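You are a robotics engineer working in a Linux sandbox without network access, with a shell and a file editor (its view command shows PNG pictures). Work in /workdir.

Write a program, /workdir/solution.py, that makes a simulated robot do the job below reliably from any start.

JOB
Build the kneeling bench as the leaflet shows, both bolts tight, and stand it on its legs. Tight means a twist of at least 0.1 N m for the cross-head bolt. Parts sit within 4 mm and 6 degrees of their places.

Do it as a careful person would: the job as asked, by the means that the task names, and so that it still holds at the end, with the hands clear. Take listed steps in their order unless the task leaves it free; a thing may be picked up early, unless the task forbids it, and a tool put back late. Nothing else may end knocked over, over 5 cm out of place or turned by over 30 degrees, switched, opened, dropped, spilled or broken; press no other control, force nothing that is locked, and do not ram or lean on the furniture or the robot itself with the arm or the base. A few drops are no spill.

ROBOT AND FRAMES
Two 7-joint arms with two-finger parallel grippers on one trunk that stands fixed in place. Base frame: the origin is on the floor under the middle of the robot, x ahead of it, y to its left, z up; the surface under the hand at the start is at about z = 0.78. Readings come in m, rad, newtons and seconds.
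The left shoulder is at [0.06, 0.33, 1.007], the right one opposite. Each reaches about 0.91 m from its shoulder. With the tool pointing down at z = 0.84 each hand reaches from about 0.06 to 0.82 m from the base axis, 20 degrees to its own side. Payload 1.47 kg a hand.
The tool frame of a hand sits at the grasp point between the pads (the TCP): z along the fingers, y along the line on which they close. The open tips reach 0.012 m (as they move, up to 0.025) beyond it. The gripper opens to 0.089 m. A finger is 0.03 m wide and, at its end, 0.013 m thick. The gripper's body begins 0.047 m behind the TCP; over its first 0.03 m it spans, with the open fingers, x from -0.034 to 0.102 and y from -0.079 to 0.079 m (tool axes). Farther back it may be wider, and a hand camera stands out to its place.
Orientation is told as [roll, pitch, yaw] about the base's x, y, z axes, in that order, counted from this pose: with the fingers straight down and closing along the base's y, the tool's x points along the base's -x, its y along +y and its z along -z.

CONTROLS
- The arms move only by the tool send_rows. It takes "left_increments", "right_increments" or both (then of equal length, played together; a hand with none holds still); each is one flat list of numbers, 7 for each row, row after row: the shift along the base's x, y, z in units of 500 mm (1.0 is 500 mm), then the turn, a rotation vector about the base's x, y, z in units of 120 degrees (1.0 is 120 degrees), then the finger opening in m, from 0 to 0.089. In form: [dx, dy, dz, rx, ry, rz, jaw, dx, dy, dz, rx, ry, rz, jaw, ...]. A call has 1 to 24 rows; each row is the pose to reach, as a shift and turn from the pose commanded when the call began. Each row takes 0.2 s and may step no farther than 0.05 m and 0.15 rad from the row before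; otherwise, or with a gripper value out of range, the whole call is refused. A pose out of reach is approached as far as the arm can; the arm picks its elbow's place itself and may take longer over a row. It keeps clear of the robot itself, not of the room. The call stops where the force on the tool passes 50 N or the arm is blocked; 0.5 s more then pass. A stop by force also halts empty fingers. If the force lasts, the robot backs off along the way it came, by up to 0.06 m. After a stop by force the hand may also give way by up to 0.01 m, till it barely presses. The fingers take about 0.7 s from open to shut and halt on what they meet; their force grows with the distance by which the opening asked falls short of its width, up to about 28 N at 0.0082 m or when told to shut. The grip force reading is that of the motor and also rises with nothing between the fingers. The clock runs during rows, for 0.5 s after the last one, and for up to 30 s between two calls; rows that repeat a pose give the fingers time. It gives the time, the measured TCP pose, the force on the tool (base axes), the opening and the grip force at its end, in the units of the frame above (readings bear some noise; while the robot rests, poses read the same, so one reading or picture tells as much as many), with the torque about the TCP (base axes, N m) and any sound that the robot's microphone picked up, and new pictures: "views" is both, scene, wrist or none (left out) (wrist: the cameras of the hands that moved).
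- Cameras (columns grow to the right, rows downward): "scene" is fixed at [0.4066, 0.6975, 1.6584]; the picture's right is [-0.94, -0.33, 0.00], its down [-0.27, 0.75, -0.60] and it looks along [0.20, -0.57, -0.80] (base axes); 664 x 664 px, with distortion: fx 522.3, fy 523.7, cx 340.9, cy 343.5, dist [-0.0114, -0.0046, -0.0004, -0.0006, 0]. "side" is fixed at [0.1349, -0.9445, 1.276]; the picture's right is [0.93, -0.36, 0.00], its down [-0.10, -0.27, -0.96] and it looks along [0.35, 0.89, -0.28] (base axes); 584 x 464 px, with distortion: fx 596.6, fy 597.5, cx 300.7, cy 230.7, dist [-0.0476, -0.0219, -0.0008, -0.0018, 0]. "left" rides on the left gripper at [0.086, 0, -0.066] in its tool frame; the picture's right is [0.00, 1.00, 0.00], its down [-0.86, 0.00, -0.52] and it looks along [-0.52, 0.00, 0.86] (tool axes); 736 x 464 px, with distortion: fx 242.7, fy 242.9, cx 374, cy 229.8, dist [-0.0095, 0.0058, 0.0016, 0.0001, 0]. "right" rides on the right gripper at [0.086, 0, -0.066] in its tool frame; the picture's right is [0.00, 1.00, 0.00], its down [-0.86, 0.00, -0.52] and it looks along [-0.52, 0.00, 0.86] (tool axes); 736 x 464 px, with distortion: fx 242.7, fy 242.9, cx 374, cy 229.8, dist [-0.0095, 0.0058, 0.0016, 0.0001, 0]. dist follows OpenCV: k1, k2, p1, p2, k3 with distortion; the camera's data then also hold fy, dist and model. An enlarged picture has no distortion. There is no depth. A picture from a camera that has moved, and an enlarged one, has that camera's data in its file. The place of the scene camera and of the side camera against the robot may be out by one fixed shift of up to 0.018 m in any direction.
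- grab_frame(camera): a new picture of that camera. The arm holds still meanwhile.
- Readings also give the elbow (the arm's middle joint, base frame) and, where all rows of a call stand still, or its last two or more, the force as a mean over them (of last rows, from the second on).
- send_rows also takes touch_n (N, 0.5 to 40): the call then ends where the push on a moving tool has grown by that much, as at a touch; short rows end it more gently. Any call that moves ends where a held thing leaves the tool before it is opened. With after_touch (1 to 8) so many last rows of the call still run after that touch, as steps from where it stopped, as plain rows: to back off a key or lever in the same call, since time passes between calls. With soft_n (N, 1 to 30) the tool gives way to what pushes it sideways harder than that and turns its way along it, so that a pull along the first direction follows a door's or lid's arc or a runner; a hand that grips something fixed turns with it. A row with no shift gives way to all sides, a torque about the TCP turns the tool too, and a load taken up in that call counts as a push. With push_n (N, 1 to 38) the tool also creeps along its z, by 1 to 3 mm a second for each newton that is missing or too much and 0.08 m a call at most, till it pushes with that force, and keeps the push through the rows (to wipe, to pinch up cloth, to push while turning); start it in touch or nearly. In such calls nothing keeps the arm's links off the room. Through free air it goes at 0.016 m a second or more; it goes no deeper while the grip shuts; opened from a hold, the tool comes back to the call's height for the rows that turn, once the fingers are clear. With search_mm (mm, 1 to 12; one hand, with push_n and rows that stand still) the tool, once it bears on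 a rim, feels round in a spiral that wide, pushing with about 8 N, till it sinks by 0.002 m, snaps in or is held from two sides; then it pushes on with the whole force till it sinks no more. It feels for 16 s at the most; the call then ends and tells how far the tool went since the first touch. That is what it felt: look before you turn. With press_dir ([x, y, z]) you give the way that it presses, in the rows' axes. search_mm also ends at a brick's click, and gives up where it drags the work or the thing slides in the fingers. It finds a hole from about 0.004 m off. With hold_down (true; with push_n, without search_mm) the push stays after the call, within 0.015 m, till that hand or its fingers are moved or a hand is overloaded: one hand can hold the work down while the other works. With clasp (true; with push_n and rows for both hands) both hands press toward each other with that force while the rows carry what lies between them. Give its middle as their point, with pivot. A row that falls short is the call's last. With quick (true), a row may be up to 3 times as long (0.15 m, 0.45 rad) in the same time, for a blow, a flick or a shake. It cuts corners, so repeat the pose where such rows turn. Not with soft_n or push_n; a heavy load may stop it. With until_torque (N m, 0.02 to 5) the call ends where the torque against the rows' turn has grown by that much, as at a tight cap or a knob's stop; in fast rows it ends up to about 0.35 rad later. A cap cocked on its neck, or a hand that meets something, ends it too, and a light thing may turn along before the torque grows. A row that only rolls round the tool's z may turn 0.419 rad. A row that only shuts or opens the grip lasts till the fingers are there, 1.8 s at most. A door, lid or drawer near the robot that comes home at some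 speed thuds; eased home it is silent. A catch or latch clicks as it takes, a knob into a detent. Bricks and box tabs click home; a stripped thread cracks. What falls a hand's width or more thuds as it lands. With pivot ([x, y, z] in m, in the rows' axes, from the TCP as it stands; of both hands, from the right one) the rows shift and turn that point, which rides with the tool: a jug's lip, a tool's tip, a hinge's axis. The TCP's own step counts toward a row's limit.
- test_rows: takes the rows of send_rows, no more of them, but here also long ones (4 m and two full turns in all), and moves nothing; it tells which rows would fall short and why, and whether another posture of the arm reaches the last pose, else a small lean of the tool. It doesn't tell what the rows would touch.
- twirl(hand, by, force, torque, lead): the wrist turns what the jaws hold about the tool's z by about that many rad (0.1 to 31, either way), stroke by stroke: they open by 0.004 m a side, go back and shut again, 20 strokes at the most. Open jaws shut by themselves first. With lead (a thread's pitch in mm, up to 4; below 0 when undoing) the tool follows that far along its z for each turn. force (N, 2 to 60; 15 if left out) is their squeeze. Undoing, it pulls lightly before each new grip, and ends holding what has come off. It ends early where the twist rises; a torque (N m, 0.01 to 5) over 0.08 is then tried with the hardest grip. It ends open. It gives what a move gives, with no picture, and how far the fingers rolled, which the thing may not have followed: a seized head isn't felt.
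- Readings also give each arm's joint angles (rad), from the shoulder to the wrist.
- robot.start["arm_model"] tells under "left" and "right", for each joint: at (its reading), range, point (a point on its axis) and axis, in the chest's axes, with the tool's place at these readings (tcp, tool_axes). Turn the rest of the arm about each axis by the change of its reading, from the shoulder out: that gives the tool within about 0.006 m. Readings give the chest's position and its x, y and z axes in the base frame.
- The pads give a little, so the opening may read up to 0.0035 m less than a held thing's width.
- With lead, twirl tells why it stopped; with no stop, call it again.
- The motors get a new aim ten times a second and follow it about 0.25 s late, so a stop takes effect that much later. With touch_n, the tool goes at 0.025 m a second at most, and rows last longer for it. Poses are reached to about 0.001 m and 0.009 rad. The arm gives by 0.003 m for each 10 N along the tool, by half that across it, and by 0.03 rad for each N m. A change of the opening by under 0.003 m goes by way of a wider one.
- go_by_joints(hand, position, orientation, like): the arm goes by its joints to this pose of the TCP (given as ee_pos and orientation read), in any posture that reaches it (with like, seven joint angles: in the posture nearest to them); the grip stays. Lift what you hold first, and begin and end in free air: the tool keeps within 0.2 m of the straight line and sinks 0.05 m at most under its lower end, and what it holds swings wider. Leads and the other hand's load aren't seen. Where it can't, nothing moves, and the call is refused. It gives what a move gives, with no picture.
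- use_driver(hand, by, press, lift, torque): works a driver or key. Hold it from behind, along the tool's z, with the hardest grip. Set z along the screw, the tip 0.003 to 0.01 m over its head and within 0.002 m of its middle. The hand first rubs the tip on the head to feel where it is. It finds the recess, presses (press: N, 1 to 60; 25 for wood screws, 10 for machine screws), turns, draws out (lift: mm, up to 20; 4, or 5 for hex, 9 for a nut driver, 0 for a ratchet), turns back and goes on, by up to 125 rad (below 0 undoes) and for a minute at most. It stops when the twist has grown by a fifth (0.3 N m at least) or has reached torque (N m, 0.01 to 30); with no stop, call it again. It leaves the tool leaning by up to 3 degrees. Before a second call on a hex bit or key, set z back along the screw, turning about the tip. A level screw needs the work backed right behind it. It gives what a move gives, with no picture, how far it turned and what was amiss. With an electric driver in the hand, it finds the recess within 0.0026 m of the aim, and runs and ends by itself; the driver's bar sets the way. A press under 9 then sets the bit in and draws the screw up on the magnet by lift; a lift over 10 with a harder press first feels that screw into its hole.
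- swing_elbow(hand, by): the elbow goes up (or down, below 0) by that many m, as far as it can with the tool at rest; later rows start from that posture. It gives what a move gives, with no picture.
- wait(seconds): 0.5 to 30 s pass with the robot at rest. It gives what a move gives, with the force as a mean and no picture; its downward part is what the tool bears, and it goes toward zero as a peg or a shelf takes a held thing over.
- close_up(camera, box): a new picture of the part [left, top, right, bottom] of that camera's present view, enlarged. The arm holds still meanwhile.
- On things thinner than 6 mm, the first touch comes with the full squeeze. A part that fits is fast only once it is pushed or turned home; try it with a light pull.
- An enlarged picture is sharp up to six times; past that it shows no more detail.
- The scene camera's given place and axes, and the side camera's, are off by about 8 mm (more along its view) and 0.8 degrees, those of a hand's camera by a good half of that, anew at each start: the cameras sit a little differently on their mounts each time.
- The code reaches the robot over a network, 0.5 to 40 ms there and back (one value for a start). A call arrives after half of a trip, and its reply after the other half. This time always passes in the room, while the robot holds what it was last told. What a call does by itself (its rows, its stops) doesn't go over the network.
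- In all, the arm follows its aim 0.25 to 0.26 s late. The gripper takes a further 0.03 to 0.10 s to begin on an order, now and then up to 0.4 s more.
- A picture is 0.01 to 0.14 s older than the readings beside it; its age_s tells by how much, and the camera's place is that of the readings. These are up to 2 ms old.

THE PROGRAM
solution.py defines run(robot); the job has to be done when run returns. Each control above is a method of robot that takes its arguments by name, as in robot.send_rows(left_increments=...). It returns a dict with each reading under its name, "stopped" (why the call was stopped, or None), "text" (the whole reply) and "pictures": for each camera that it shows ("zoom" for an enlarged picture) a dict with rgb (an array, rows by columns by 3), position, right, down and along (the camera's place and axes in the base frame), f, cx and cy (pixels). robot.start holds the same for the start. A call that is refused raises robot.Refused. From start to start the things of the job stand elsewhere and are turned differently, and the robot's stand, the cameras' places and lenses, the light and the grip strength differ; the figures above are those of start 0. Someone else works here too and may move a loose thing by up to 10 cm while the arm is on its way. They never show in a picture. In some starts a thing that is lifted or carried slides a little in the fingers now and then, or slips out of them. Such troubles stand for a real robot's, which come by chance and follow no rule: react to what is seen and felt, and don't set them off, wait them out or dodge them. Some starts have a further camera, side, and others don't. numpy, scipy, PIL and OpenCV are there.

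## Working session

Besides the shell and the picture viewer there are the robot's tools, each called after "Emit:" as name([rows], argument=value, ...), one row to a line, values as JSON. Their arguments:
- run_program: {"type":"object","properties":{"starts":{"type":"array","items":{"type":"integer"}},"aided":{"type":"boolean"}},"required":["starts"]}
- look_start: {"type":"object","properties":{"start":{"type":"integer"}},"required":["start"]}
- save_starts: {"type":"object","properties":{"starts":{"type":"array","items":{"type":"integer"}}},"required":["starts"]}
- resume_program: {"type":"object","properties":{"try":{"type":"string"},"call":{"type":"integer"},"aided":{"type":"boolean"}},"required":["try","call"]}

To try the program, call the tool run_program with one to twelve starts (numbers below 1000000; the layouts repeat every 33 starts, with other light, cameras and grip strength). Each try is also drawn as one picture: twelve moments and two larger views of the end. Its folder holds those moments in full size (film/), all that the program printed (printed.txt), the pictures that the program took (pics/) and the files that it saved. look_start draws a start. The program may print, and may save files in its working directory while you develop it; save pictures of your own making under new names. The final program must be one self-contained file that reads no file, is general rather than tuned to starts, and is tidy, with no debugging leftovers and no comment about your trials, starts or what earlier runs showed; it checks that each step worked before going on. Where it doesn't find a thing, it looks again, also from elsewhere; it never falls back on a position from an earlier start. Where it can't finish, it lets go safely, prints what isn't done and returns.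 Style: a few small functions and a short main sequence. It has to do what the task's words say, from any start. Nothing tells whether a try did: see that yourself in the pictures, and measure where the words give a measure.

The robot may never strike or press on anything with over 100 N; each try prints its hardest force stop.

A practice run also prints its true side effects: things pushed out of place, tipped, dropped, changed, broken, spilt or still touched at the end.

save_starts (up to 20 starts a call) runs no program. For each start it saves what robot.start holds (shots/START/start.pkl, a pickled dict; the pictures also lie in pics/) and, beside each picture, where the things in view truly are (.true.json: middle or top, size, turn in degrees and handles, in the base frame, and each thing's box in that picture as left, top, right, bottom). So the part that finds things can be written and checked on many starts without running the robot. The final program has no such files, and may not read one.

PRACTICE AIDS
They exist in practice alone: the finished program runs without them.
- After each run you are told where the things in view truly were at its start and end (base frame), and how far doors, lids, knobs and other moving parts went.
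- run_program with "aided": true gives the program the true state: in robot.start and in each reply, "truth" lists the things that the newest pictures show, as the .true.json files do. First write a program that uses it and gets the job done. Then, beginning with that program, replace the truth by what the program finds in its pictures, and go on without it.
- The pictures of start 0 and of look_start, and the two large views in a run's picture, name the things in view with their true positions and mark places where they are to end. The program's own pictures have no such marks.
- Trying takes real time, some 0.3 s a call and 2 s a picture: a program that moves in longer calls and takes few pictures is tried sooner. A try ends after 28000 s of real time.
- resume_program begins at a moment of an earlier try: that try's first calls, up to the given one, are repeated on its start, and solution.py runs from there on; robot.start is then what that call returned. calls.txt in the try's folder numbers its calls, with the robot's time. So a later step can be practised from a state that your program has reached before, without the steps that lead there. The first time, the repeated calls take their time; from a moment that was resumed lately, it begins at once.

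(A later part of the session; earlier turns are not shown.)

```bash
cd /workdir; cat src/h_main.py; cat build.sh; cat watch.py hooks.py spy.py
```

```text
# ---------------------------------------------------------------- the job

def get_ready(rig):
    if rig.driver_home is None:
        del rig.parts[1:]
        find_seat(rig)
        survey(rig)


def back_away(hand, keep=True):
    """Get a hand clear of the work; a part that it cannot keep is set down, and is then to be looked for."""
    rig, part = hand.rig, hand.held
    gripped = part and hand.opening > 0.004
    if gripped and keep and not part.lost and part.kind is not SEAT and not (part.kind is BAR and belongs(rig, part)):
        return
    if part:
        if gripped:
            hand.shift(-UP * 0.12, 0.025, touch_n=3)
        part.put(part.pose)
        part.lost = True
    if part or hand.pose.p[2] < TRAVEL:
        hand.grip(max(hand.jaw, hand.wide))
        with contextlib.suppress(Trouble):
            hand.move(hand.drawn_in(hand.pose @ Pose(-0.06 * UP), 0.005), 0.025, touch_n=10)


def recover(rig):
    """After a mishap: get the hands clear, and see anew where things are."""
    for hand in rig.hands:
        back_away(hand)
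    if rig.driver_home is None:
        return
    for part in rig.parts:
        if part.lost:
            locate(rig, part)
    holding = [hand.held.kind for hand in rig.hands if hand.held]
    if rig.seat.pose.z[2] > 0.5 and holding in ([], [BAR]):
        hand = min(rig.hands, key=lambda hand: length(rig.seat.middle - hand.shoulder) + bool(hand.held))
        inspect(hand, next((kind for kind in (BOLT, BAR) if rig.fitted(kind)), LEG))


def finish(rig):
    for hand in rig.hands:
        back_away(hand, keep=False)
    for hand in rig.hands:
        park(hand)


STEPS = (("finding the parts", get_ready), ("setting the legs", set_legs), ("fitting the locking bar", fit_bar),
         ("putting the bolts in", set_bolts), ("tightening the bolts", tighten), ("standing the bench up", stand_up))


def run(robot):
    rig, done = Rig(robot), 0
    for attempt in range(10):
        try:
            if attempt:
                recover(rig)
            for done, (_, step) in enumerate(STEPS):
                step(rig)
            print("The bench is built, its bolts are tight and it stands on its legs.")
            break
        except (Trouble, robot.Refused) as trouble:
            print(f"Trouble with {STEPS[done][0]}: {trouble}")
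    else:
        print("Not done:", ", ".join(name for name, _ in STEPS[done:]))
    try:
        finish(rig)
    except (Trouble, robot.Refused) as trouble:
        print(f"The hands are not back at rest: {trouble}")
#!/bin/bash
cat /workdir/src/*.py > /workdir/core.py
"""logging-only wrappers round the perception"""
import spy,core,builtins
from spy import *
STACK=[]
old_look=Hand.look
def look(self,*a,**k):
    v=old_look(self,*a,**k)
    for s in STACK: s['views'].append(v); s['truth']=list(spy.SPY.truth)+s['truth']
    return v
Hand.look=look
old_fit=core.fit
def fit_(*a,**k):
    m,q,n=old_fit(*a,**k)
    if STACK: STACK[-1]['q'].append(round(float(q),2))
    return m,q,n
core.fit=fit_
def newest(T):
    out=[]
    for t in T:
        if not any(o['name']==t['name'] and length(np.subtract(o['centre'],t['centre']))<.02 for o in out): out.append(t)
    return out
def watch(name,tag,get,limit=2.5):
    f=getattr(core,name)
    def g(*a,**k):
        hand=a[0] if isinstance(a[0],Hand) else None; rig=hand.rig if hand else a[0]
        s=dict(views=[v for x in a if isinstance(x,list) for v in x],truth=list(spy.SPY.truth) if any(isinstance(x,list) for x in a) else [],q=[]); b=state(rig); STACK.append(s)
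        was={p:p.pose for p in rig.parts}; parts=get(*a) if name not in('survey','find_seat') else None
        try: return f(*a,**k)
        finally:
            STACK.pop(); T=newest(s['truth']); parts=get(*a) if parts is None else parts
            record(tag,rig,hand,parts[0] if parts and name!='survey' else None,s['views'],b,T)
            for p in parts:
                d=miss(p,T); mv=length(p.pose@CENTRE[p.kind.name]-was[p]@CENTRE[p.kind.name])*1000 if p in was else 0
                line=f"{tag} {p.kind.name} moved {mv:.1f} {err(p,T)} q {s['q'][:2]} max {max(s['q'],default=0)}"
                log(f'#{spy.SPY.k}',line,'fitted' if p.fitted else '')
                if d is not None and length(d)>limit: print(f'#{spy.SPY.k}',line[:95])
    setattr(core,name,g)
watch('find_seat','findseat',lambda rig:rig.all(SEAT))
watch('survey','survey',lambda rig:[p for p in rig.parts if p.kind.name in NAMES],3)
watch('sight','sight',lambda h,p:[p])
watch('sight_held','held',lambda h:[h.held] if h.held else [],5)
watch('sight_seat','seat',lambda h,*a:[h.rig.seat])
watch('inspect','inspect',lambda h,k=None:h.rig.fitted(k)+[h.rig.seat],3)
watch('seat_stays','stays',lambda h,*a:[h.rig.seat])
watch('sight_tip','bit',lambda h:[h.held],6)
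watch('locate','locate',lambda rig,p,*a:[p],0)
trace('lower_leg','close_on','let_go','insert','drive','feel_tip','screw','draw_tight','roll_bench','relay','recover','back_away','put_driver_back')

TROUBLES=[0]; T0=time.time(); LIMIT=[4,2600]
class Abort(Exception): pass
def print_(*a):
    builtins.print(*[str(x)[:130] for x in a]); log('PRINT',*a); TROUBLES[0]+=1
    if sys.exc_info()[1]:
        log([f.name for f in traceback.extract_tb(sys.exc_info()[2]) if f.name!='g'])
        if TROUBLES[0]>=LIMIT[0] or time.time()-T0>LIMIT[1]: raise Abort()
core.print=print_
old_raise=Hand.raise_elbow
def raise_elbow(h):
    n,e,p=spy.SPY.n,h.read('elbow'),h.pose; old_raise(h)
    if spy.SPY.n>n: log('  elbow',h.side,e,h.read('elbow'),'tool moved',length(h.pose.p-p.p).round(4),h.rig.reading['stopped'])
Hand.raise_elbow=raise_elbow

old_turn=core.turn_driver
def turn_(h,b,angle,*a,**k):
    r=old_turn(h,b,angle,*a,**k); d=h.held
    log('STROKE',round(angle,2),r,'miss',((d.pose.p-b.pose.p)*1000)[:2].round(1),'over bar',round((d.pose.p[2]-.828)*1000,1),'aim',b.pose.p,'tip',(d.local.p*1000).round(1),'F',h.read('force'),'M',h.read('moment'))
    return r
core.turn_driver=turn_
old_screw=core.screw
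def screw_(h,b,*a):
    log('SCREW from',err(b),err(h.held)); r=old_screw(h,b,*a); h.look(); log('SCREW',r,err(b),err(h.held)); t=true_of(b); builtins.print('screw',r,t and t['centre'][2],end='; ')
    return r
core.screw=screw_
import watch,spy,core,builtins,glob,os,re,random
from spy import *
START=int(re.search(r'start(\d+)',os.getcwd()).group(1)) if '/runs/' in os.getcwd() else 0
def quick_start(rig):
    f=[f for f in sorted(glob.glob(f'/workdir/runs/*_start{START}/rec/*survey*')) if os.getcwd() not in f][-1]
    for hand in rig.hands: hand.move(hand.drawn_in(hand.pose.at_height(max(hand.pose.p[2], 1.1))))
    set_state(rig,pickle.load(open(f,'rb'))['after'])
    for h in rig.hands:
        h.jaw=OPEN
        for k in range(3): h.look()
def use_quick_start():
    if not [f for f in glob.glob(f'/workdir/runs/*_start{START}/rec/*survey*') if os.getcwd() not in f]: return
    def get_ready(rig):
        if rig.driver_home is None: quick_start(rig)
    core.STEPS=(('finding',get_ready),)+core.STEPS[1:]
def drop(hand,poses):
    """opens the fingers during the last rows"""
    hand.follow(poses[:-2]); hand.jaw=hand.wide; hand.follow(poses[-2:]); hand.rig.call('wait',seconds=1.); hand.jaw=0; hand.follow([hand.pose])
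def measure_twist(rig):
    hd=rig.one(HAND_DRIVER); bolts=rig.all(BOLT)
    plan=choose(rig,hd,[pinch(UP*.135,0,l,.027,.05) for l in (0,)],.075,*[upright_ways(b,flat(b.pose.p),.03) for b in bolts[:1]])
    if plan.hand is None: bolts=bolts[::-1]; plan=choose(rig,hd,[pinch(UP*.135,0,0,.027,.05)],.075,*[upright_ways(b,flat(b.pose.p),.03) for b in bolts[:1]])
    h=plan.hand; h.jaw=.05; hd.put(plan.ways[0][0]); travel(h,hd.pose@plan.grip.pose+UP*.075); h.look()
    T=lambda n:[t for t in spy.SPY.truth if t['name']==n]
    hd.put(Pose(at_height(T('cross screwdriver')[0]['centre'],DRIVER_TIP),hd.pose.R)); home=hd.pose
    close_on(h,hd,plan.grip); h.shift(UP*.085)
    for b in bolts:
        goal=flat(b.pose.p+UP*.03,heading(plan.ways[1][0].x))
        if strain(h,[goal@hd.local.inv],.05,h.obstacles(hd))==np.inf: continue
        travel(h,goal@hd.local.inv); h.look()
        tb=true_of(b); td=T('cross screwdriver')[0]
        h.settle(h.pose+(at_height(np.subtract(tb['centre'],td['centre']),0)-UP*.022)); h.shift(-UP*.02,.02,touch_n=3); out=[]; y0=tb['yaw']; a0=tool_yaw(h.pose)
        m0=None
        for k in range(22):
            h.follow([h.pose.turned(-UP*.03*(j+1),h.pose.p) for j in range(4)],push_n=18); r=rig.reading; h.look(); m=r[h.side+'_moment'][2]; d=(y0-true_of(b)['yaw'])%360
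            log('tw',np.degrees(wrap(a0-tool_yaw(h.pose))).round(),d,r[h.side+'_moment'],h.pose.p[2]); out.append(f"{d:.0f}/{m:.2f}")
            if 12<d<180: break
        builtins.print('twist bolt deg/Nm',*out[-5:])
        h.shift(UP*.035,.04)
    raise watch.Abort()
    travel(h,(home+UP*.08)@hd.local.inv); h.settle((home+UP*.07)@hd.local.inv); h.move(home@hd.local.inv,.025,touch_n=4); let_go(h,home,None,UP*.075)
def with_twist():
    S=list(core.STEPS); done=[]
    def step(rig):
        if not done:
            done.append(1)
            try: measure_twist(rig)
            except (AttributeError,TypeError,IndexError) as e: builtins.print('twist hook',repr(e))
    S.insert(5,('twist',step)); core.STEPS=tuple(S)
def collect(rig):
    rnd=random.Random(START); seat=rig.seat
    def one(part,grips,rise,lift,places):
        ways=[w for p in places for w in upright_ways(part,seat.pose@p,.04)]
        plan=choose(rig,part,grips,rise,ways)
        if plan.hand is None: return log('no plan',part.kind.name)
        h=plan.hand; part.put(plan.ways[0][0]); h.jaw=plan.grip.jaw; travel(h,part.pose@plan.grip.pose+UP*rise); h.look()
        t=true_of(part); part.put(part.pose+at_height(t['centre']-part.pose@CENTRE[part.kind.name],0))
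        close_on(h,part,plan.grip); h.shift(UP*lift,.05)
        poses=route(h,plan.ways[1][0]@part.local.inv); drop(h,poses[:max(3,round(len(poses)*rnd.uniform(.25,1)))])
        core.back_away(h); area=flat(part.middle,heading(rig.front.x)); views=[]; TT=[]
        for s in ((.08,0),(-.08,0),(0,.08),(0,-.08)):
            views+=look_down(rig,area@[*s,0]); TT+=spy.SPY.truth
        TT+=rig.robot.grab_frame(camera='scene')['truth']; TT=watch.newest(TT)
        record('drop',rig,h,part,views,None,TT)
        others=[p.pose@CENTRE[p.kind.name] for p in rig.all(part.kind) if p is not part]
        t=[t for t in TT if t['name']==NAMES[part.kind.name] and all(length(o-t['centre'])>.012 for o in others)]
        if not t: builtins.print(part.kind.name,'gone'); rig.parts[:]=[p for p in rig.parts if not p.goes_with(part)]; return
        t=t[0]; builtins.print(part.kind.name,'from',(seat.pose.inv@part.middle).round(2),'to',(seat.pose.inv@t['centre']).round(3),t['tilt'])
        R=turn(UP*np.radians(t['yaw']))@turn((X if part.kind is LEG else Y)*np.radians(t['tilt']))
        if part.kind is LEG and t['tilt']>30: part.kind=LEG._replace(boxes=[box(.11,.11,.02)]); part.put(flat(t['centre']))
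        elif part.kind is DRIVER: pass
        else: part.put(Pose(t['centre']-R@CENTRE[part.kind.name],R))
        part.lost=False
    if START%2:
        keep=core.moves
        def moves(*a): yield next(keep(*a))
        core.moves=moves; set_legs(rig)
    jobs=[(b,BOLT_GRIPS,.05,.03,[Pose(i+UP*.078)]) for b,i in zip(rig.all(BOLT),INSERTS)]
    legs=[(l,LEG_GRIPS,.075,.031,[Pose(s+UP*.042) for s in SLOTS[::1-2*k] if all(length(s-o.local.p)>.03 for o in rig.fitted(LEG))][:1]) for k,l in enumerate(rig.all(LEG)) if not l.fitted]
    bar=[(rig.one(BAR),bar_grips((0,-.04,-.08,-.11,-.135),(0,np.pi),(0,.2,-.2)),.06,.025,[flat([0,.035,.034],1.)])]
    drv=[(rig.one(DRIVER),DRIVER_GRIPS,.075,.085,[Pose(i+UP*.068) for i in INSERTS])]
    for j in jobs+(bar+legs if START%3 else legs+bar)+drv:
        try: one(*j)
        except (Trouble,TypeError) as e:
            builtins.print('skip',j[0].kind.name,str(e)[:60])
            for h in rig.hands: core.back_away(h,keep=False)
    raise watch.Abort()
def with_collect():
    core.STEPS=(core.STEPS[0],('collect',collect))
def with_ladder():
    old=core.lean_on; n=[0]
    def lean(h):
        n[0]+=1; rig=h.rig; b=min(rig.all(BOLT),key=lambda b:length(b.pose.p-h.held.pose.p))
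        def yaw():
            h.look(); return (true_of(b) or {'yaw':np.nan})['yaw']
        s=old(h); y0=yaw(); out=[]
        ladder={0:(11,13,13,15,15,18,18,22),1:(16,16,16,20,20,25)}[(n[0]+START)%2]
        for p in ladder:
            r=rig.call('send_rows',**h.rows([h.pose]*5),push_n=p,press_dir=list(-UP))
            out.append(f"{p}:{wrap(np.radians(y0-yaw()))*57.3:.0f}/{r[h.side+'_moment'][2]:.2f}"+('!'+re.sub(r'\D','',r['stopped'][30:75]) if r['stopped'] else ''))
        builtins.print('ladder',*out)
        return s
    core.lean_on=lean
def with_seating():
    old=core.lean_on
    def lean(h):
        rig=h.rig; R=rig.robot
        def tp():
            T=R.grab_frame(camera=h.side)['truth']; b=min([t for t in T if 'bolt' in t['name']],key=lambda t:length(np.subtract(t['centre'][:2],h.pose.p[:2])))
            return b['yaw'],[t.get('now') for t in T if 'shaft' in t['name']]
        def row(tag): y,s=tp(); log('EXP',tag,f'z {h.pose.p[2]:.4f} yaw {np.degrees(tool_yaw(h.pose)):.0f} F',h.read('force').round(1),'M',h.read('moment'),y,s,str(rig.reading["stopped"])[30:60]); return y
        row('start'); s=old(h); y0=row('run')
        h.shift(UP*.005,.03); h.shift(-UP*.01,.01,touch_n=2); row('touch'); m=[]
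        for k in range(12):
            rig.call('send_rows',**h.rows([h.pose.turned(-UP*.045*(j+1),h.held.pose.p) for j in range(4)]),push_n=3.5,press_dir=list(-UP),until_torque=.12); y1=row(k); m.append(h.read('moment')[2])
            if rig.reading['stopped'] or m[-1]>.09: break
        for p in (14,):
            rig.call('send_rows',**h.rows([h.pose]*5),push_n=p,press_dir=list(-UP)); y2=row(p)
        builtins.print('seat',len(m),max(m),y0,y1,y2)
        h.shift(UP*.006,.03)
        return s
    core.lean_on=lean
def with_strokes():
    old=core.turn_driver
    def turn_(h,angle,**k):
        r=old(h,angle,**k); rd=h.rig.reading; M,F=h.read('moment'),h.read('force')
        h.look(); b=min(h.rig.all(BOLT),key=lambda b:length(b.pose.p-h.held.pose.p)); t=true_of(b) or {}
        log('STROKE',round(angle,2),r,f'yaw {np.degrees(tool_yaw(h.pose)):.0f}','tip',((h.held.pose.p-b.pose.p)*1000).round(1),'M',M,'F',F,'bolt',t.get('centre'),t.get('yaw'),t.get('tilt'),'drv',err(h.held),'jaw',h.opening)
        return r
    core.turn_driver=turn_
"""development wrapper: logs calls, keeps the truth, records what the perception saw"""
import os,sys,pickle,time,copy,traceback
import numpy as np, cv2
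import core
from core import *
np.set_printoptions(precision=4,suppress=True,linewidth=220)
LOG=open('log.txt','w') if '/runs/' in os.getcwd() else sys.stdout
NAMES={'seat':'bench seat','leg':'bench leg','locking bar':'locking bar','bolt':'cross-head bolt','electric driver':'electric cross screwdriver','driver':'cross screwdriver'}
CENTRE={'seat':[0,0,-.01],'leg':[0,0,.087],'locking bar':[0,0,0],'bolt':[0,0,-.0195],'electric driver':[0,0,.153],'driver':[0,0,.095]}
class Spy:
    def __init__(s,robot):
        s._r=robot; s.start=robot.start; s.truth=robot.start.get('truth',[]); s.all=list(s.truth); s.n=0; s.t=0; s.Refused=robot.Refused; s.views=[]; s.k=0
    def __getattr__(s,name):
        f=getattr(s._r,name)
        def call(**kw):
            r=f(**kw); s.n+=1; s.t=r.get('time_s',s.t)
            if r.get('pictures'): s.truth=r.get('truth',[]); s.all+=s.truth
            if name=='send_rows':
                h='left' if 'left_increments' in kw else 'right'
                ex=[l[:150] for l in r['text'].split('\n') if not l.startswith(('left_','right_','chest','time_s','left joints','right joints','stops so far','truth','hardest press'))]
                ex=[l.replace("the force on the tool changed by as much as was asked",'touch')[:60] if 'as much as was' in l else l for l in ex]
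                if ex or 'touch_n' in kw:
                    log('    ',h[0],{k:v for k,v in kw.items() if 'incr' not in k and k!='press_dir'},r[h+'_ee_pos'],'F',r.get(h+'_mean force',r[h+'_force']),'M',r[h+'_moment'],'jaw',r[h+'_opening'],*ex)
            if name=='test_rows' and 'every row' not in r['text']: log('     test',r['text'][:170].replace('\n',' '))
            return r
        return call
SPY=None
def log(*a): print(f'{SPY.n:3d} {SPY.t:5.1f}' if SPY else '',*a,file=LOG,flush=True)
def true_of(part,truth=None):
    c=part.pose@CENTRE[part.kind.name]
    T=[t for t in (SPY.truth if truth is None else truth) if t['name']==NAMES[part.kind.name]]
    return min(T,key=lambda t:length(np.array(t['centre'])-c),default=None)
def miss(part,truth=None):
    t=true_of(part,truth); return None if t is None else (part.pose@CENTRE[part.kind.name]-t['centre'])*1000
def err(part,truth=None):
    t=true_of(part,truth)
    return 'unseen' if t is None else f"err {np.round(miss(part,truth),1)} yaw {np.degrees(heading(part.pose.x)):.1f}/{t['yaw']} tilt {np.degrees(np.arccos(min(1,part.pose.z[2]))):.1f}/{t['tilt']}"
def state(rig):
    idx=lambda c: None if c is None else c.side if isinstance(c,Hand) else rig.parts.index(c)
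    P=lambda q: q and (q.p,q.R)
    return dict(parts=[(p.kind.name,p.local.p,p.local.R,idx(p.carrier)) for p in rig.parts],lost=[p.lost for p in rig.parts],
                reading={k:v for k,v in rig.reading.items() if k not in('pictures','truth','text','arm_model')},tight=[idx(p) for p in rig.tight],
                hands={h.side:(h.fix.copy(),h.jaw) for h in rig.hands},wide=[h.wide for h in rig.hands],front=P(rig.front),home=P(rig.driver_home))
def pack(v):
    d=dict(v.__dict__); d={k:d[k] for k in('rgb','mounted','f','centre','dist','size','camera','in_front')}
    d['rgb']=cv2.imencode('.png',d['rgb'],[cv2.IMWRITE_PNG_COMPRESSION,1])[1]
    for k in('mounted','camera'): d[k]=(d[k].p,d[k].R)
    return d
def record(kind,rig,hand,part,views,before=None,truth=None,**extra):
    os.makedirs('rec',exist_ok=True); SPY.k+=1
    pickle.dump(dict(kind=kind,side=hand and hand.side,part=part and rig.parts.index(part),views=[pack(v) for v in views],state=before or state(rig),after=state(rig),truth=SPY.truth if truth is None else truth,call=SPY.n,**extra),
                open(f"rec/{SPY.k:03d}_{kind}_{part.kind.name.split()[-1] if part else ''}.pkl",'wb'))
def trace(*names):
    for name in names:
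        def wrap_(f,name=name):
            def g(*a,**k):
                try: return f(*a,**k)
                finally: log(name,*[x.side if isinstance(x,Hand) else x.kind.name for x in a if isinstance(x,(Hand,Part))],*[f'{x.pose.p} lean {np.arccos(min(1,-x.pose.z[2])):.2f} roll {x.roll(x.pose):.1f} q7 {x.read("joint angles")[6]:.1f} jaw {x.opening}' for x in a[:1] if isinstance(x,Hand)])
            return g
        setattr(core,name,wrap_(getattr(core,name)))
def run(robot):
    global SPY
    SPY=Spy(robot); t=time.time()
    try: core.run(SPY); log('END')
    except Exception as e:
        log('FAIL',traceback.format_exc()[-1500:]); print('FAIL',repr(e),[f.name for f in traceback.extract_tb(e.__traceback__)][2:])
    print(f'sim {SPY.t:.0f} real {time.time()-t:.0f}')
KINDS={k.name:k for k in vars(core).values() if isinstance(k,Kind)}
KINDS['hand driver']=DRIVER; KINDS['bit']=SHAFT
def set_state(rig,st):
    rig.parts=[Part(KINDS[n],Pose(p,R)) for n,p,R,c in st['parts']]
    for part,(n,p,R,c) in zip(rig.parts,st['parts']):
        part.carrier=None if c is None else rig.hands[c=='right'] if isinstance(c,str) else rig.parts[c]
    for h in rig.hands: h.fix,h.jaw=st['hands'][h.side]
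    for h,w in zip(rig.hands,st.get('wide',())): h.wide=w
    for p,l in zip(rig.parts,st.get('lost',())): p.lost=l
    rig.tight=[rig.parts[i] for i in st.get('tight',())]
    if st.get('front'): rig.front=Pose(*st['front'])
    if st.get('home'): rig.driver_home=Pose(*st['home'])
    if any(n=='bit' for n,*_ in st['parts']):
        d=rig.one(DRIVER); rig.one(SHAFT).put(d.pose,d); rig.driver_home=d.pose
def resume(robot,rec,which='after'):
    global SPY
    import glob
    start=dict(robot.start)
    if 'left_ee_pos' not in start: start=dict(robot.wait(seconds=.5))
    start['pictures']={c:robot.grab_frame(camera=c)['pictures'][c] for c in('left','right')}
    SPY=Spy(robot); SPY.start=start; rig=Rig(SPY)
    set_state(rig,pickle.load(open(glob.glob('/workdir/runs/'+rec+'*')[0],'rb'))[which])
    return rig
```

```bash
cd /workdir; ./build.sh; OMP_NUM_THREADS=1 timeout 500 python fake.py 3 2>&1 | tail -3
```

```text
3 ok t=453 calls=229 cpu=7 
```

Emit:
run_program(starts=[85,108,106], aided=true)

```text
start 85: the program ran to its end; ended at 825 s after 497 calls; force stops 0; side effects: kb tools pz is still touched; picture: runs/047_start85/film.png
truly, at the start (base frame, m): bench seat middle [0.461, -0.333, 0.79], turned -138.0 degrees; bench leg middle [0.702, -0.371, 0.881], turned -134.0 degrees; bench leg middle [0.653, -0.421, 0.881], turned 46.0 degrees; locking bar middle [0.776, -0.216, 0.789], turned -42.0 degrees; cross-head bolt middle [0.719, -0.24, 0.799], turned 141.0 degrees; cross-head bolt middle [0.692, -0.261, 0.799], turned 35.0 degrees; leg holder middle [0.66, -0.414, 0.795], turned -134.0 degrees; flaxseed eye pillow middle [0.319, -0.778, 0.792]; rolled green yoga mat middle [0.663, -0.787, 0.841]
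truly, at the end (base frame, m): bench seat middle [0.461, -0.331, 0.79], turned -138.0 degrees; bench leg middle [0.341, -0.438, 0.875], turned -138.0 degrees; bench leg middle [0.58, -0.224, 0.875], turned -138.0 degrees; locking bar middle [0.46, -0.331, 0.819], turned 42.0 degrees; cross-head bolt middle [0.524, -0.275, 0.812], turned 30.0 degrees; cross-head bolt middle [0.397, -0.388, 0.813], turned 8.0 degrees; cross screwdriver middle [0.804, -0.104, 0.97], turned -58.0 degrees; electric cross screwdriver middle [0.75, -0.047, 0.939], turned -54.0 degrees; way bar (green end pushed in: it drives in; red: o middle [0.746, -0.05, 0.888], slid to 0.005 (shut -0.005, open 0.005); electric cross screwdriver shaft middle [0.751, -0.046, 0.835], turned to 0.0 degrees (shut 0.0, open 360.0); tool block middle [0.776, -0.08, 0.815], turned -54.0 degrees; leg holder middle [0.66, -0.414, 0.795], turned -134.0 degrees; left prop table drawer middle [0.82, -0.342, 0.663], slid to 0.0 (shut 0.0, open 0.705)
truly, parts that move: way bar (green end pushed in: it drives in; red: o slides from -5 (shut) to 5 (open) mm: 5 at the start, 5 to 5 on the way, 5 at the end; electric cross screwdriver shaft turns from 0 (shut) to 360 (open) degrees: 0 at the start, 0 to 0 on the way, 0 at the end; left prop table drawer slides from 0 (shut) to 705 (open) mm: 0 at the start, 0 to 0 on the way, 0 at the end; right prop table drawer slides from 0 (shut) to 705 (open) mm: 0 at the start, 0 to 0 on the way, 0 at the end
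#39 sight driver moved 5.6 err [-2.5 -3.2  0. ] yaw -117.8/-54.0 tilt 0.0/1 q [0.6] max 0.6
screw True 0.813; screw True 0.812; Trouble with tightening the bolts: the place for the driver's tip is not to be seen
Trouble with tightening the bolts: the place for the driver's tip is not to be seen
Trouble with tightening the bolts: the place for the driver's tip is not to be seen
Trouble with tightening the bolts: the place for the driver's tip is not to be seen
FAIL Abort() ['print_']
sim 825 real 1663

start 108: the program ran to its end; ended at 906 s after 637 calls; force stops 0; side effects: none; picture: runs/047_start108/film.png
truly, at the start (base frame, m): bench seat middle [0.435, 0.109, 0.79], turned -92.0 degrees; bench leg middle [0.641, 0.19, 0.881], turned -91.0 degrees; bench leg middle [0.639, 0.12, 0.881], turned 89.0 degrees; locking bar middle [0.715, 0.422, 0.789], turned 129.0 degrees; cross-head bolt middle [0.555, 0.252, 0.799], turned 156.0 degrees; cross-head bolt middle [0.616, -0.02, 0.799], turned 49.0 degrees; electric cross screwdriver middle [0.436, 0.403, 0.939], turned 35.0 degrees; way bar (green end pushed in: it drives in; red: o middle [0.439, 0.399, 0.888], slid to 0.005 (shut -0.005, open 0.005); cross screwdriver middle [0.504, 0.451, 0.881], turned 35.0 degrees; electric cross screwdriver shaft middle [0.436, 0.403, 0.835], turned to 0.0 degrees (shut 0.0, open 360.0); tool block middle [0.47, 0.428, 0.815], turned 35.0 degrees; leg holder middle [0.64, 0.13, 0.795], turned -91.0 degrees
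truly, at the end (base frame, m): bench seat middle [0.433, 0.108, 0.79], turned -92.0 degrees; bench leg middle [0.438, 0.268, 0.875], turned -92.0 degrees; bench leg middle [0.428, -0.052, 0.875], turned -92.0 degrees; locking bar middle [0.434, 0.107, 0.819], turned -92.0 degrees; cross-head bolt middle [0.436, 0.193, 0.813], turned -78.0 degrees; cross-head bolt middle [0.43, 0.023, 0.812], turned -41.0 degrees; electric cross screwdriver middle [0.436, 0.403, 0.939], turned 35.0 degrees; cross screwdriver middle [0.527, 0.118, 0.792], turned -8.0 degrees; way bar (green end pushed in: it drives in; red: o middle [0.439, 0.399, 0.888], slid to 0.005 (shut -0.005, open 0.005); electric cross screwdriver shaft middle [0.436, 0.403, 0.835], turned to 0.0 degrees (shut 0.0, open 360.0); leg holder middle [0.639, 0.13, 0.795], turned -91.0 degrees; tool block middle [0.47, 0.428, 0.815], turned 35.0 degrees
truly, parts that move: way bar (green end pushed in: it drives in; red: o slides from -5 (shut) to 5 (open) mm: 5 at the start, 5 to 5 on the way, 5 at the end; electric cross screwdriver shaft turns from 0 (shut) to 360 (open) degrees: 0 at the start, 0 to 0 on the way, 0 at the end; left prop table drawer slides from 0 (shut) to 705 (open) mm: 0 at the start, 0 to 0 on the way, 0 at the end
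Trouble with fitting the locking bar: the left arm stopped: stopped in row 8 (left hand): the held thing left the tool; the comman
#15 locate locking bar moved 103.0 err [ 0.8 -0.   0. ] yaw -51.4/129.0 tilt 0.0/0 q [0.24, 0.19] m
screw False 0.814; screw False 0.812; screw True 0.812; screw False 0.816; screw False 0.814; #63 held driver moved 6.8 err [-3.6 -0.5 -4.6] yaw 60.2/60.0 tilt 1.6/4 q [0.45, 0.6] max 0.6
screw False 0.813; #66 held driver moved 27.7 err [-3.5 -0.9 -8.8] yaw 59.8/60.0 tilt 6.7/1 q [0.41, 0.34] max 0.48
screw False 0.813; #69 held driver moved 18.2 err [-13.   -6.4 -12.8] yaw 60.1/61.0 tilt 8.4/10 q [0.24, 0.27] max 0.3
Trouble with tightening the bolts: the driver has turned in the fingers
#70 locate driver moved 162.4 err [-4.9 -0.7  2.9] yaw 79.2/-8.0 tilt 87.7/88 q [0.31, 0.32] max 0.
#72 inspect bolt moved 6.6 err [ 1.8 -1.3  5. ] yaw 87.5/-78.0 tilt 0.0/0 q [0.66, 0.66] max 0.66
#72 inspect bolt moved 6.1 err [2.2 2.2 6. ] yaw 88.9/-41.0 tilt 0.0/0 q [0.66, 0.66] max 0.66
Trouble with tightening the bolts: no hand can get at the driver
#74 inspect bolt moved 0.8 err [ 1.6 -0.5  5. ] yaw 87.7/-78.0 tilt 0.0/0 q [0.67, 0.66] max 0.67
#74 inspect bolt moved 0.7 err [1.7 2.7 6. ] yaw 87.4/-41.0 tilt 0.0/0 q [0.67, 0.66] max 0.67
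Trouble with tightening the bolts: no hand can get at the driver
FAIL Abort() ['print_']
sim 906 real 1788

start 106: the program ran to its end; ended at 1130 s after 799 calls; force stops 0; side effects: kb tools pz is still touched; picture: runs/047_start106/film.png
truly, at the start (base frame, m): bench seat middle [0.449, 0.094, 0.79], turned -91.0 degrees; bench leg middle [0.682, 0.287, 0.881], turned -101.0 degrees; bench leg middle [0.668, 0.218, 0.881], turned 79.0 degrees; locking bar middle [0.71, 0.379, 0.789], turned -2.0 degrees; cross-head bolt middle [0.592, 0.025, 0.799], turned -154.0 degrees; cross-head bolt middle [0.78, 0.09, 0.799], turned 158.0 degrees; electric cross screwdriver middle [0.546, 0.469, 0.939], turned 15.0 degrees; way bar (green end pushed in: it drives in; red: o middle [0.547, 0.464, 0.888], slid to 0.005 (shut -0.005, open 0.005); electric cross screwdriver shaft middle [0.546, 0.47, 0.835], turned to 0.0 degrees (shut 0.0, open 360.0); cross screwdriver middle [0.627, 0.491, 0.881], turned 15.0 degrees; tool block middle [0.587, 0.481, 0.815], turned 15.0 degrees
truly, at the end (base frame, m): bench seat middle [0.447, 0.095, 0.79], turned -90.0 degrees; bench leg middle [0.448, 0.255, 0.875], turned -90.0 degrees; bench leg middle [0.447, -0.065, 0.875], turned -90.0 degrees; locking bar middle [0.447, 0.095, 0.819], turned 90.0 degrees; cross-head bolt middle [0.447, 0.01, 0.813], turned -72.0 degrees; cross-head bolt middle [0.447, 0.18, 0.812], turned 151.0 degrees; cross screwdriver middle [0.628, 0.497, 0.947], turned 17.0 degrees; electric cross screwdriver middle [0.546, 0.469, 0.939], turned 15.0 degrees; way bar (green end pushed in: it drives in; red: o middle [0.547, 0.464, 0.888], slid to 0.005 (shut -0.005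, open 0.005); electric cross screwdriver shaft middle [0.546, 0.47, 0.835], turned to 0.0 degrees (shut 0.0, open 360.0); tool block middle [0.588, 0.481, 0.815], turned 15.0 degrees; leg holder middle [0.67, 0.228, 0.795], turned -101.0 degrees; left prop table drawer middle [0.722, 0.338, 0.663], slid to 0.0 (shut 0.0, open 0.705)
truly, parts that move: way bar (green end pushed in: it drives in; red: o slides from -5 (shut) to 5 (open) mm: 5 at the start, 5 to 5 on the way, 5 at the end; electric cross screwdriver shaft turns from 0 (shut) to 360 (open) degrees: 0 at the start, 0 to 0 on the way, 0 at the end; left prop table drawer slides from 0 (shut) to 705 (open) mm: 0 at the start, 0 to 0 on the way, 0 at the end; right prop table drawer slides from 0 (shut) to 705 (open) mm: 0 at the start, 0 to 0 on the way, 0 at the end
Trouble with fitting the locking bar: the right arm stopped: stopped in row 5 (right hand): the held thing left the tool; the comm
#20 locate locking bar moved 24.4 err [ 0.7 -0.1  0. ] yaw 0.1/0.0 tilt 0.0/0 q [0.15, 0.22] max 0.
Trouble with putting the bolts in: the left arm stopped: stopped in row 6 (left hand): the held thing left the tool; the commanded
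#42 locate bolt moved 29.7 err [1.2 0.4 0.5] yaw -17.7/165.0 tilt 0.0/0 q [0.39, 0.18] max 0.58
screw False 0.816; screw False 0.813; screw True 0.813; screw False 0.816; screw True 0.812; #71 held driver moved 11.1 err [-5.3  1.8 -9.7] yaw -32.6/-32.0 tilt 0.3/6 q [0.34, 0.61] max 0.61
#72 held driver moved 0.3 err [-5.1 -1.1 -9.3] yaw 1.6/2.0 tilt 0.9/6 q [0.59, 0.61] max 0.61
#73 bit driver moved 17.4 err [-9.4 -1.  -8.8] yaw 1.7/2.0 tilt 1.9/6 q [0.51] max 0.51
Trouble with tightening the bolts: the driver does not go in
Trouble with tightening the bolts: the driver does not go in
FAIL Abort() ['print_']
sim 1130 real 2075
```

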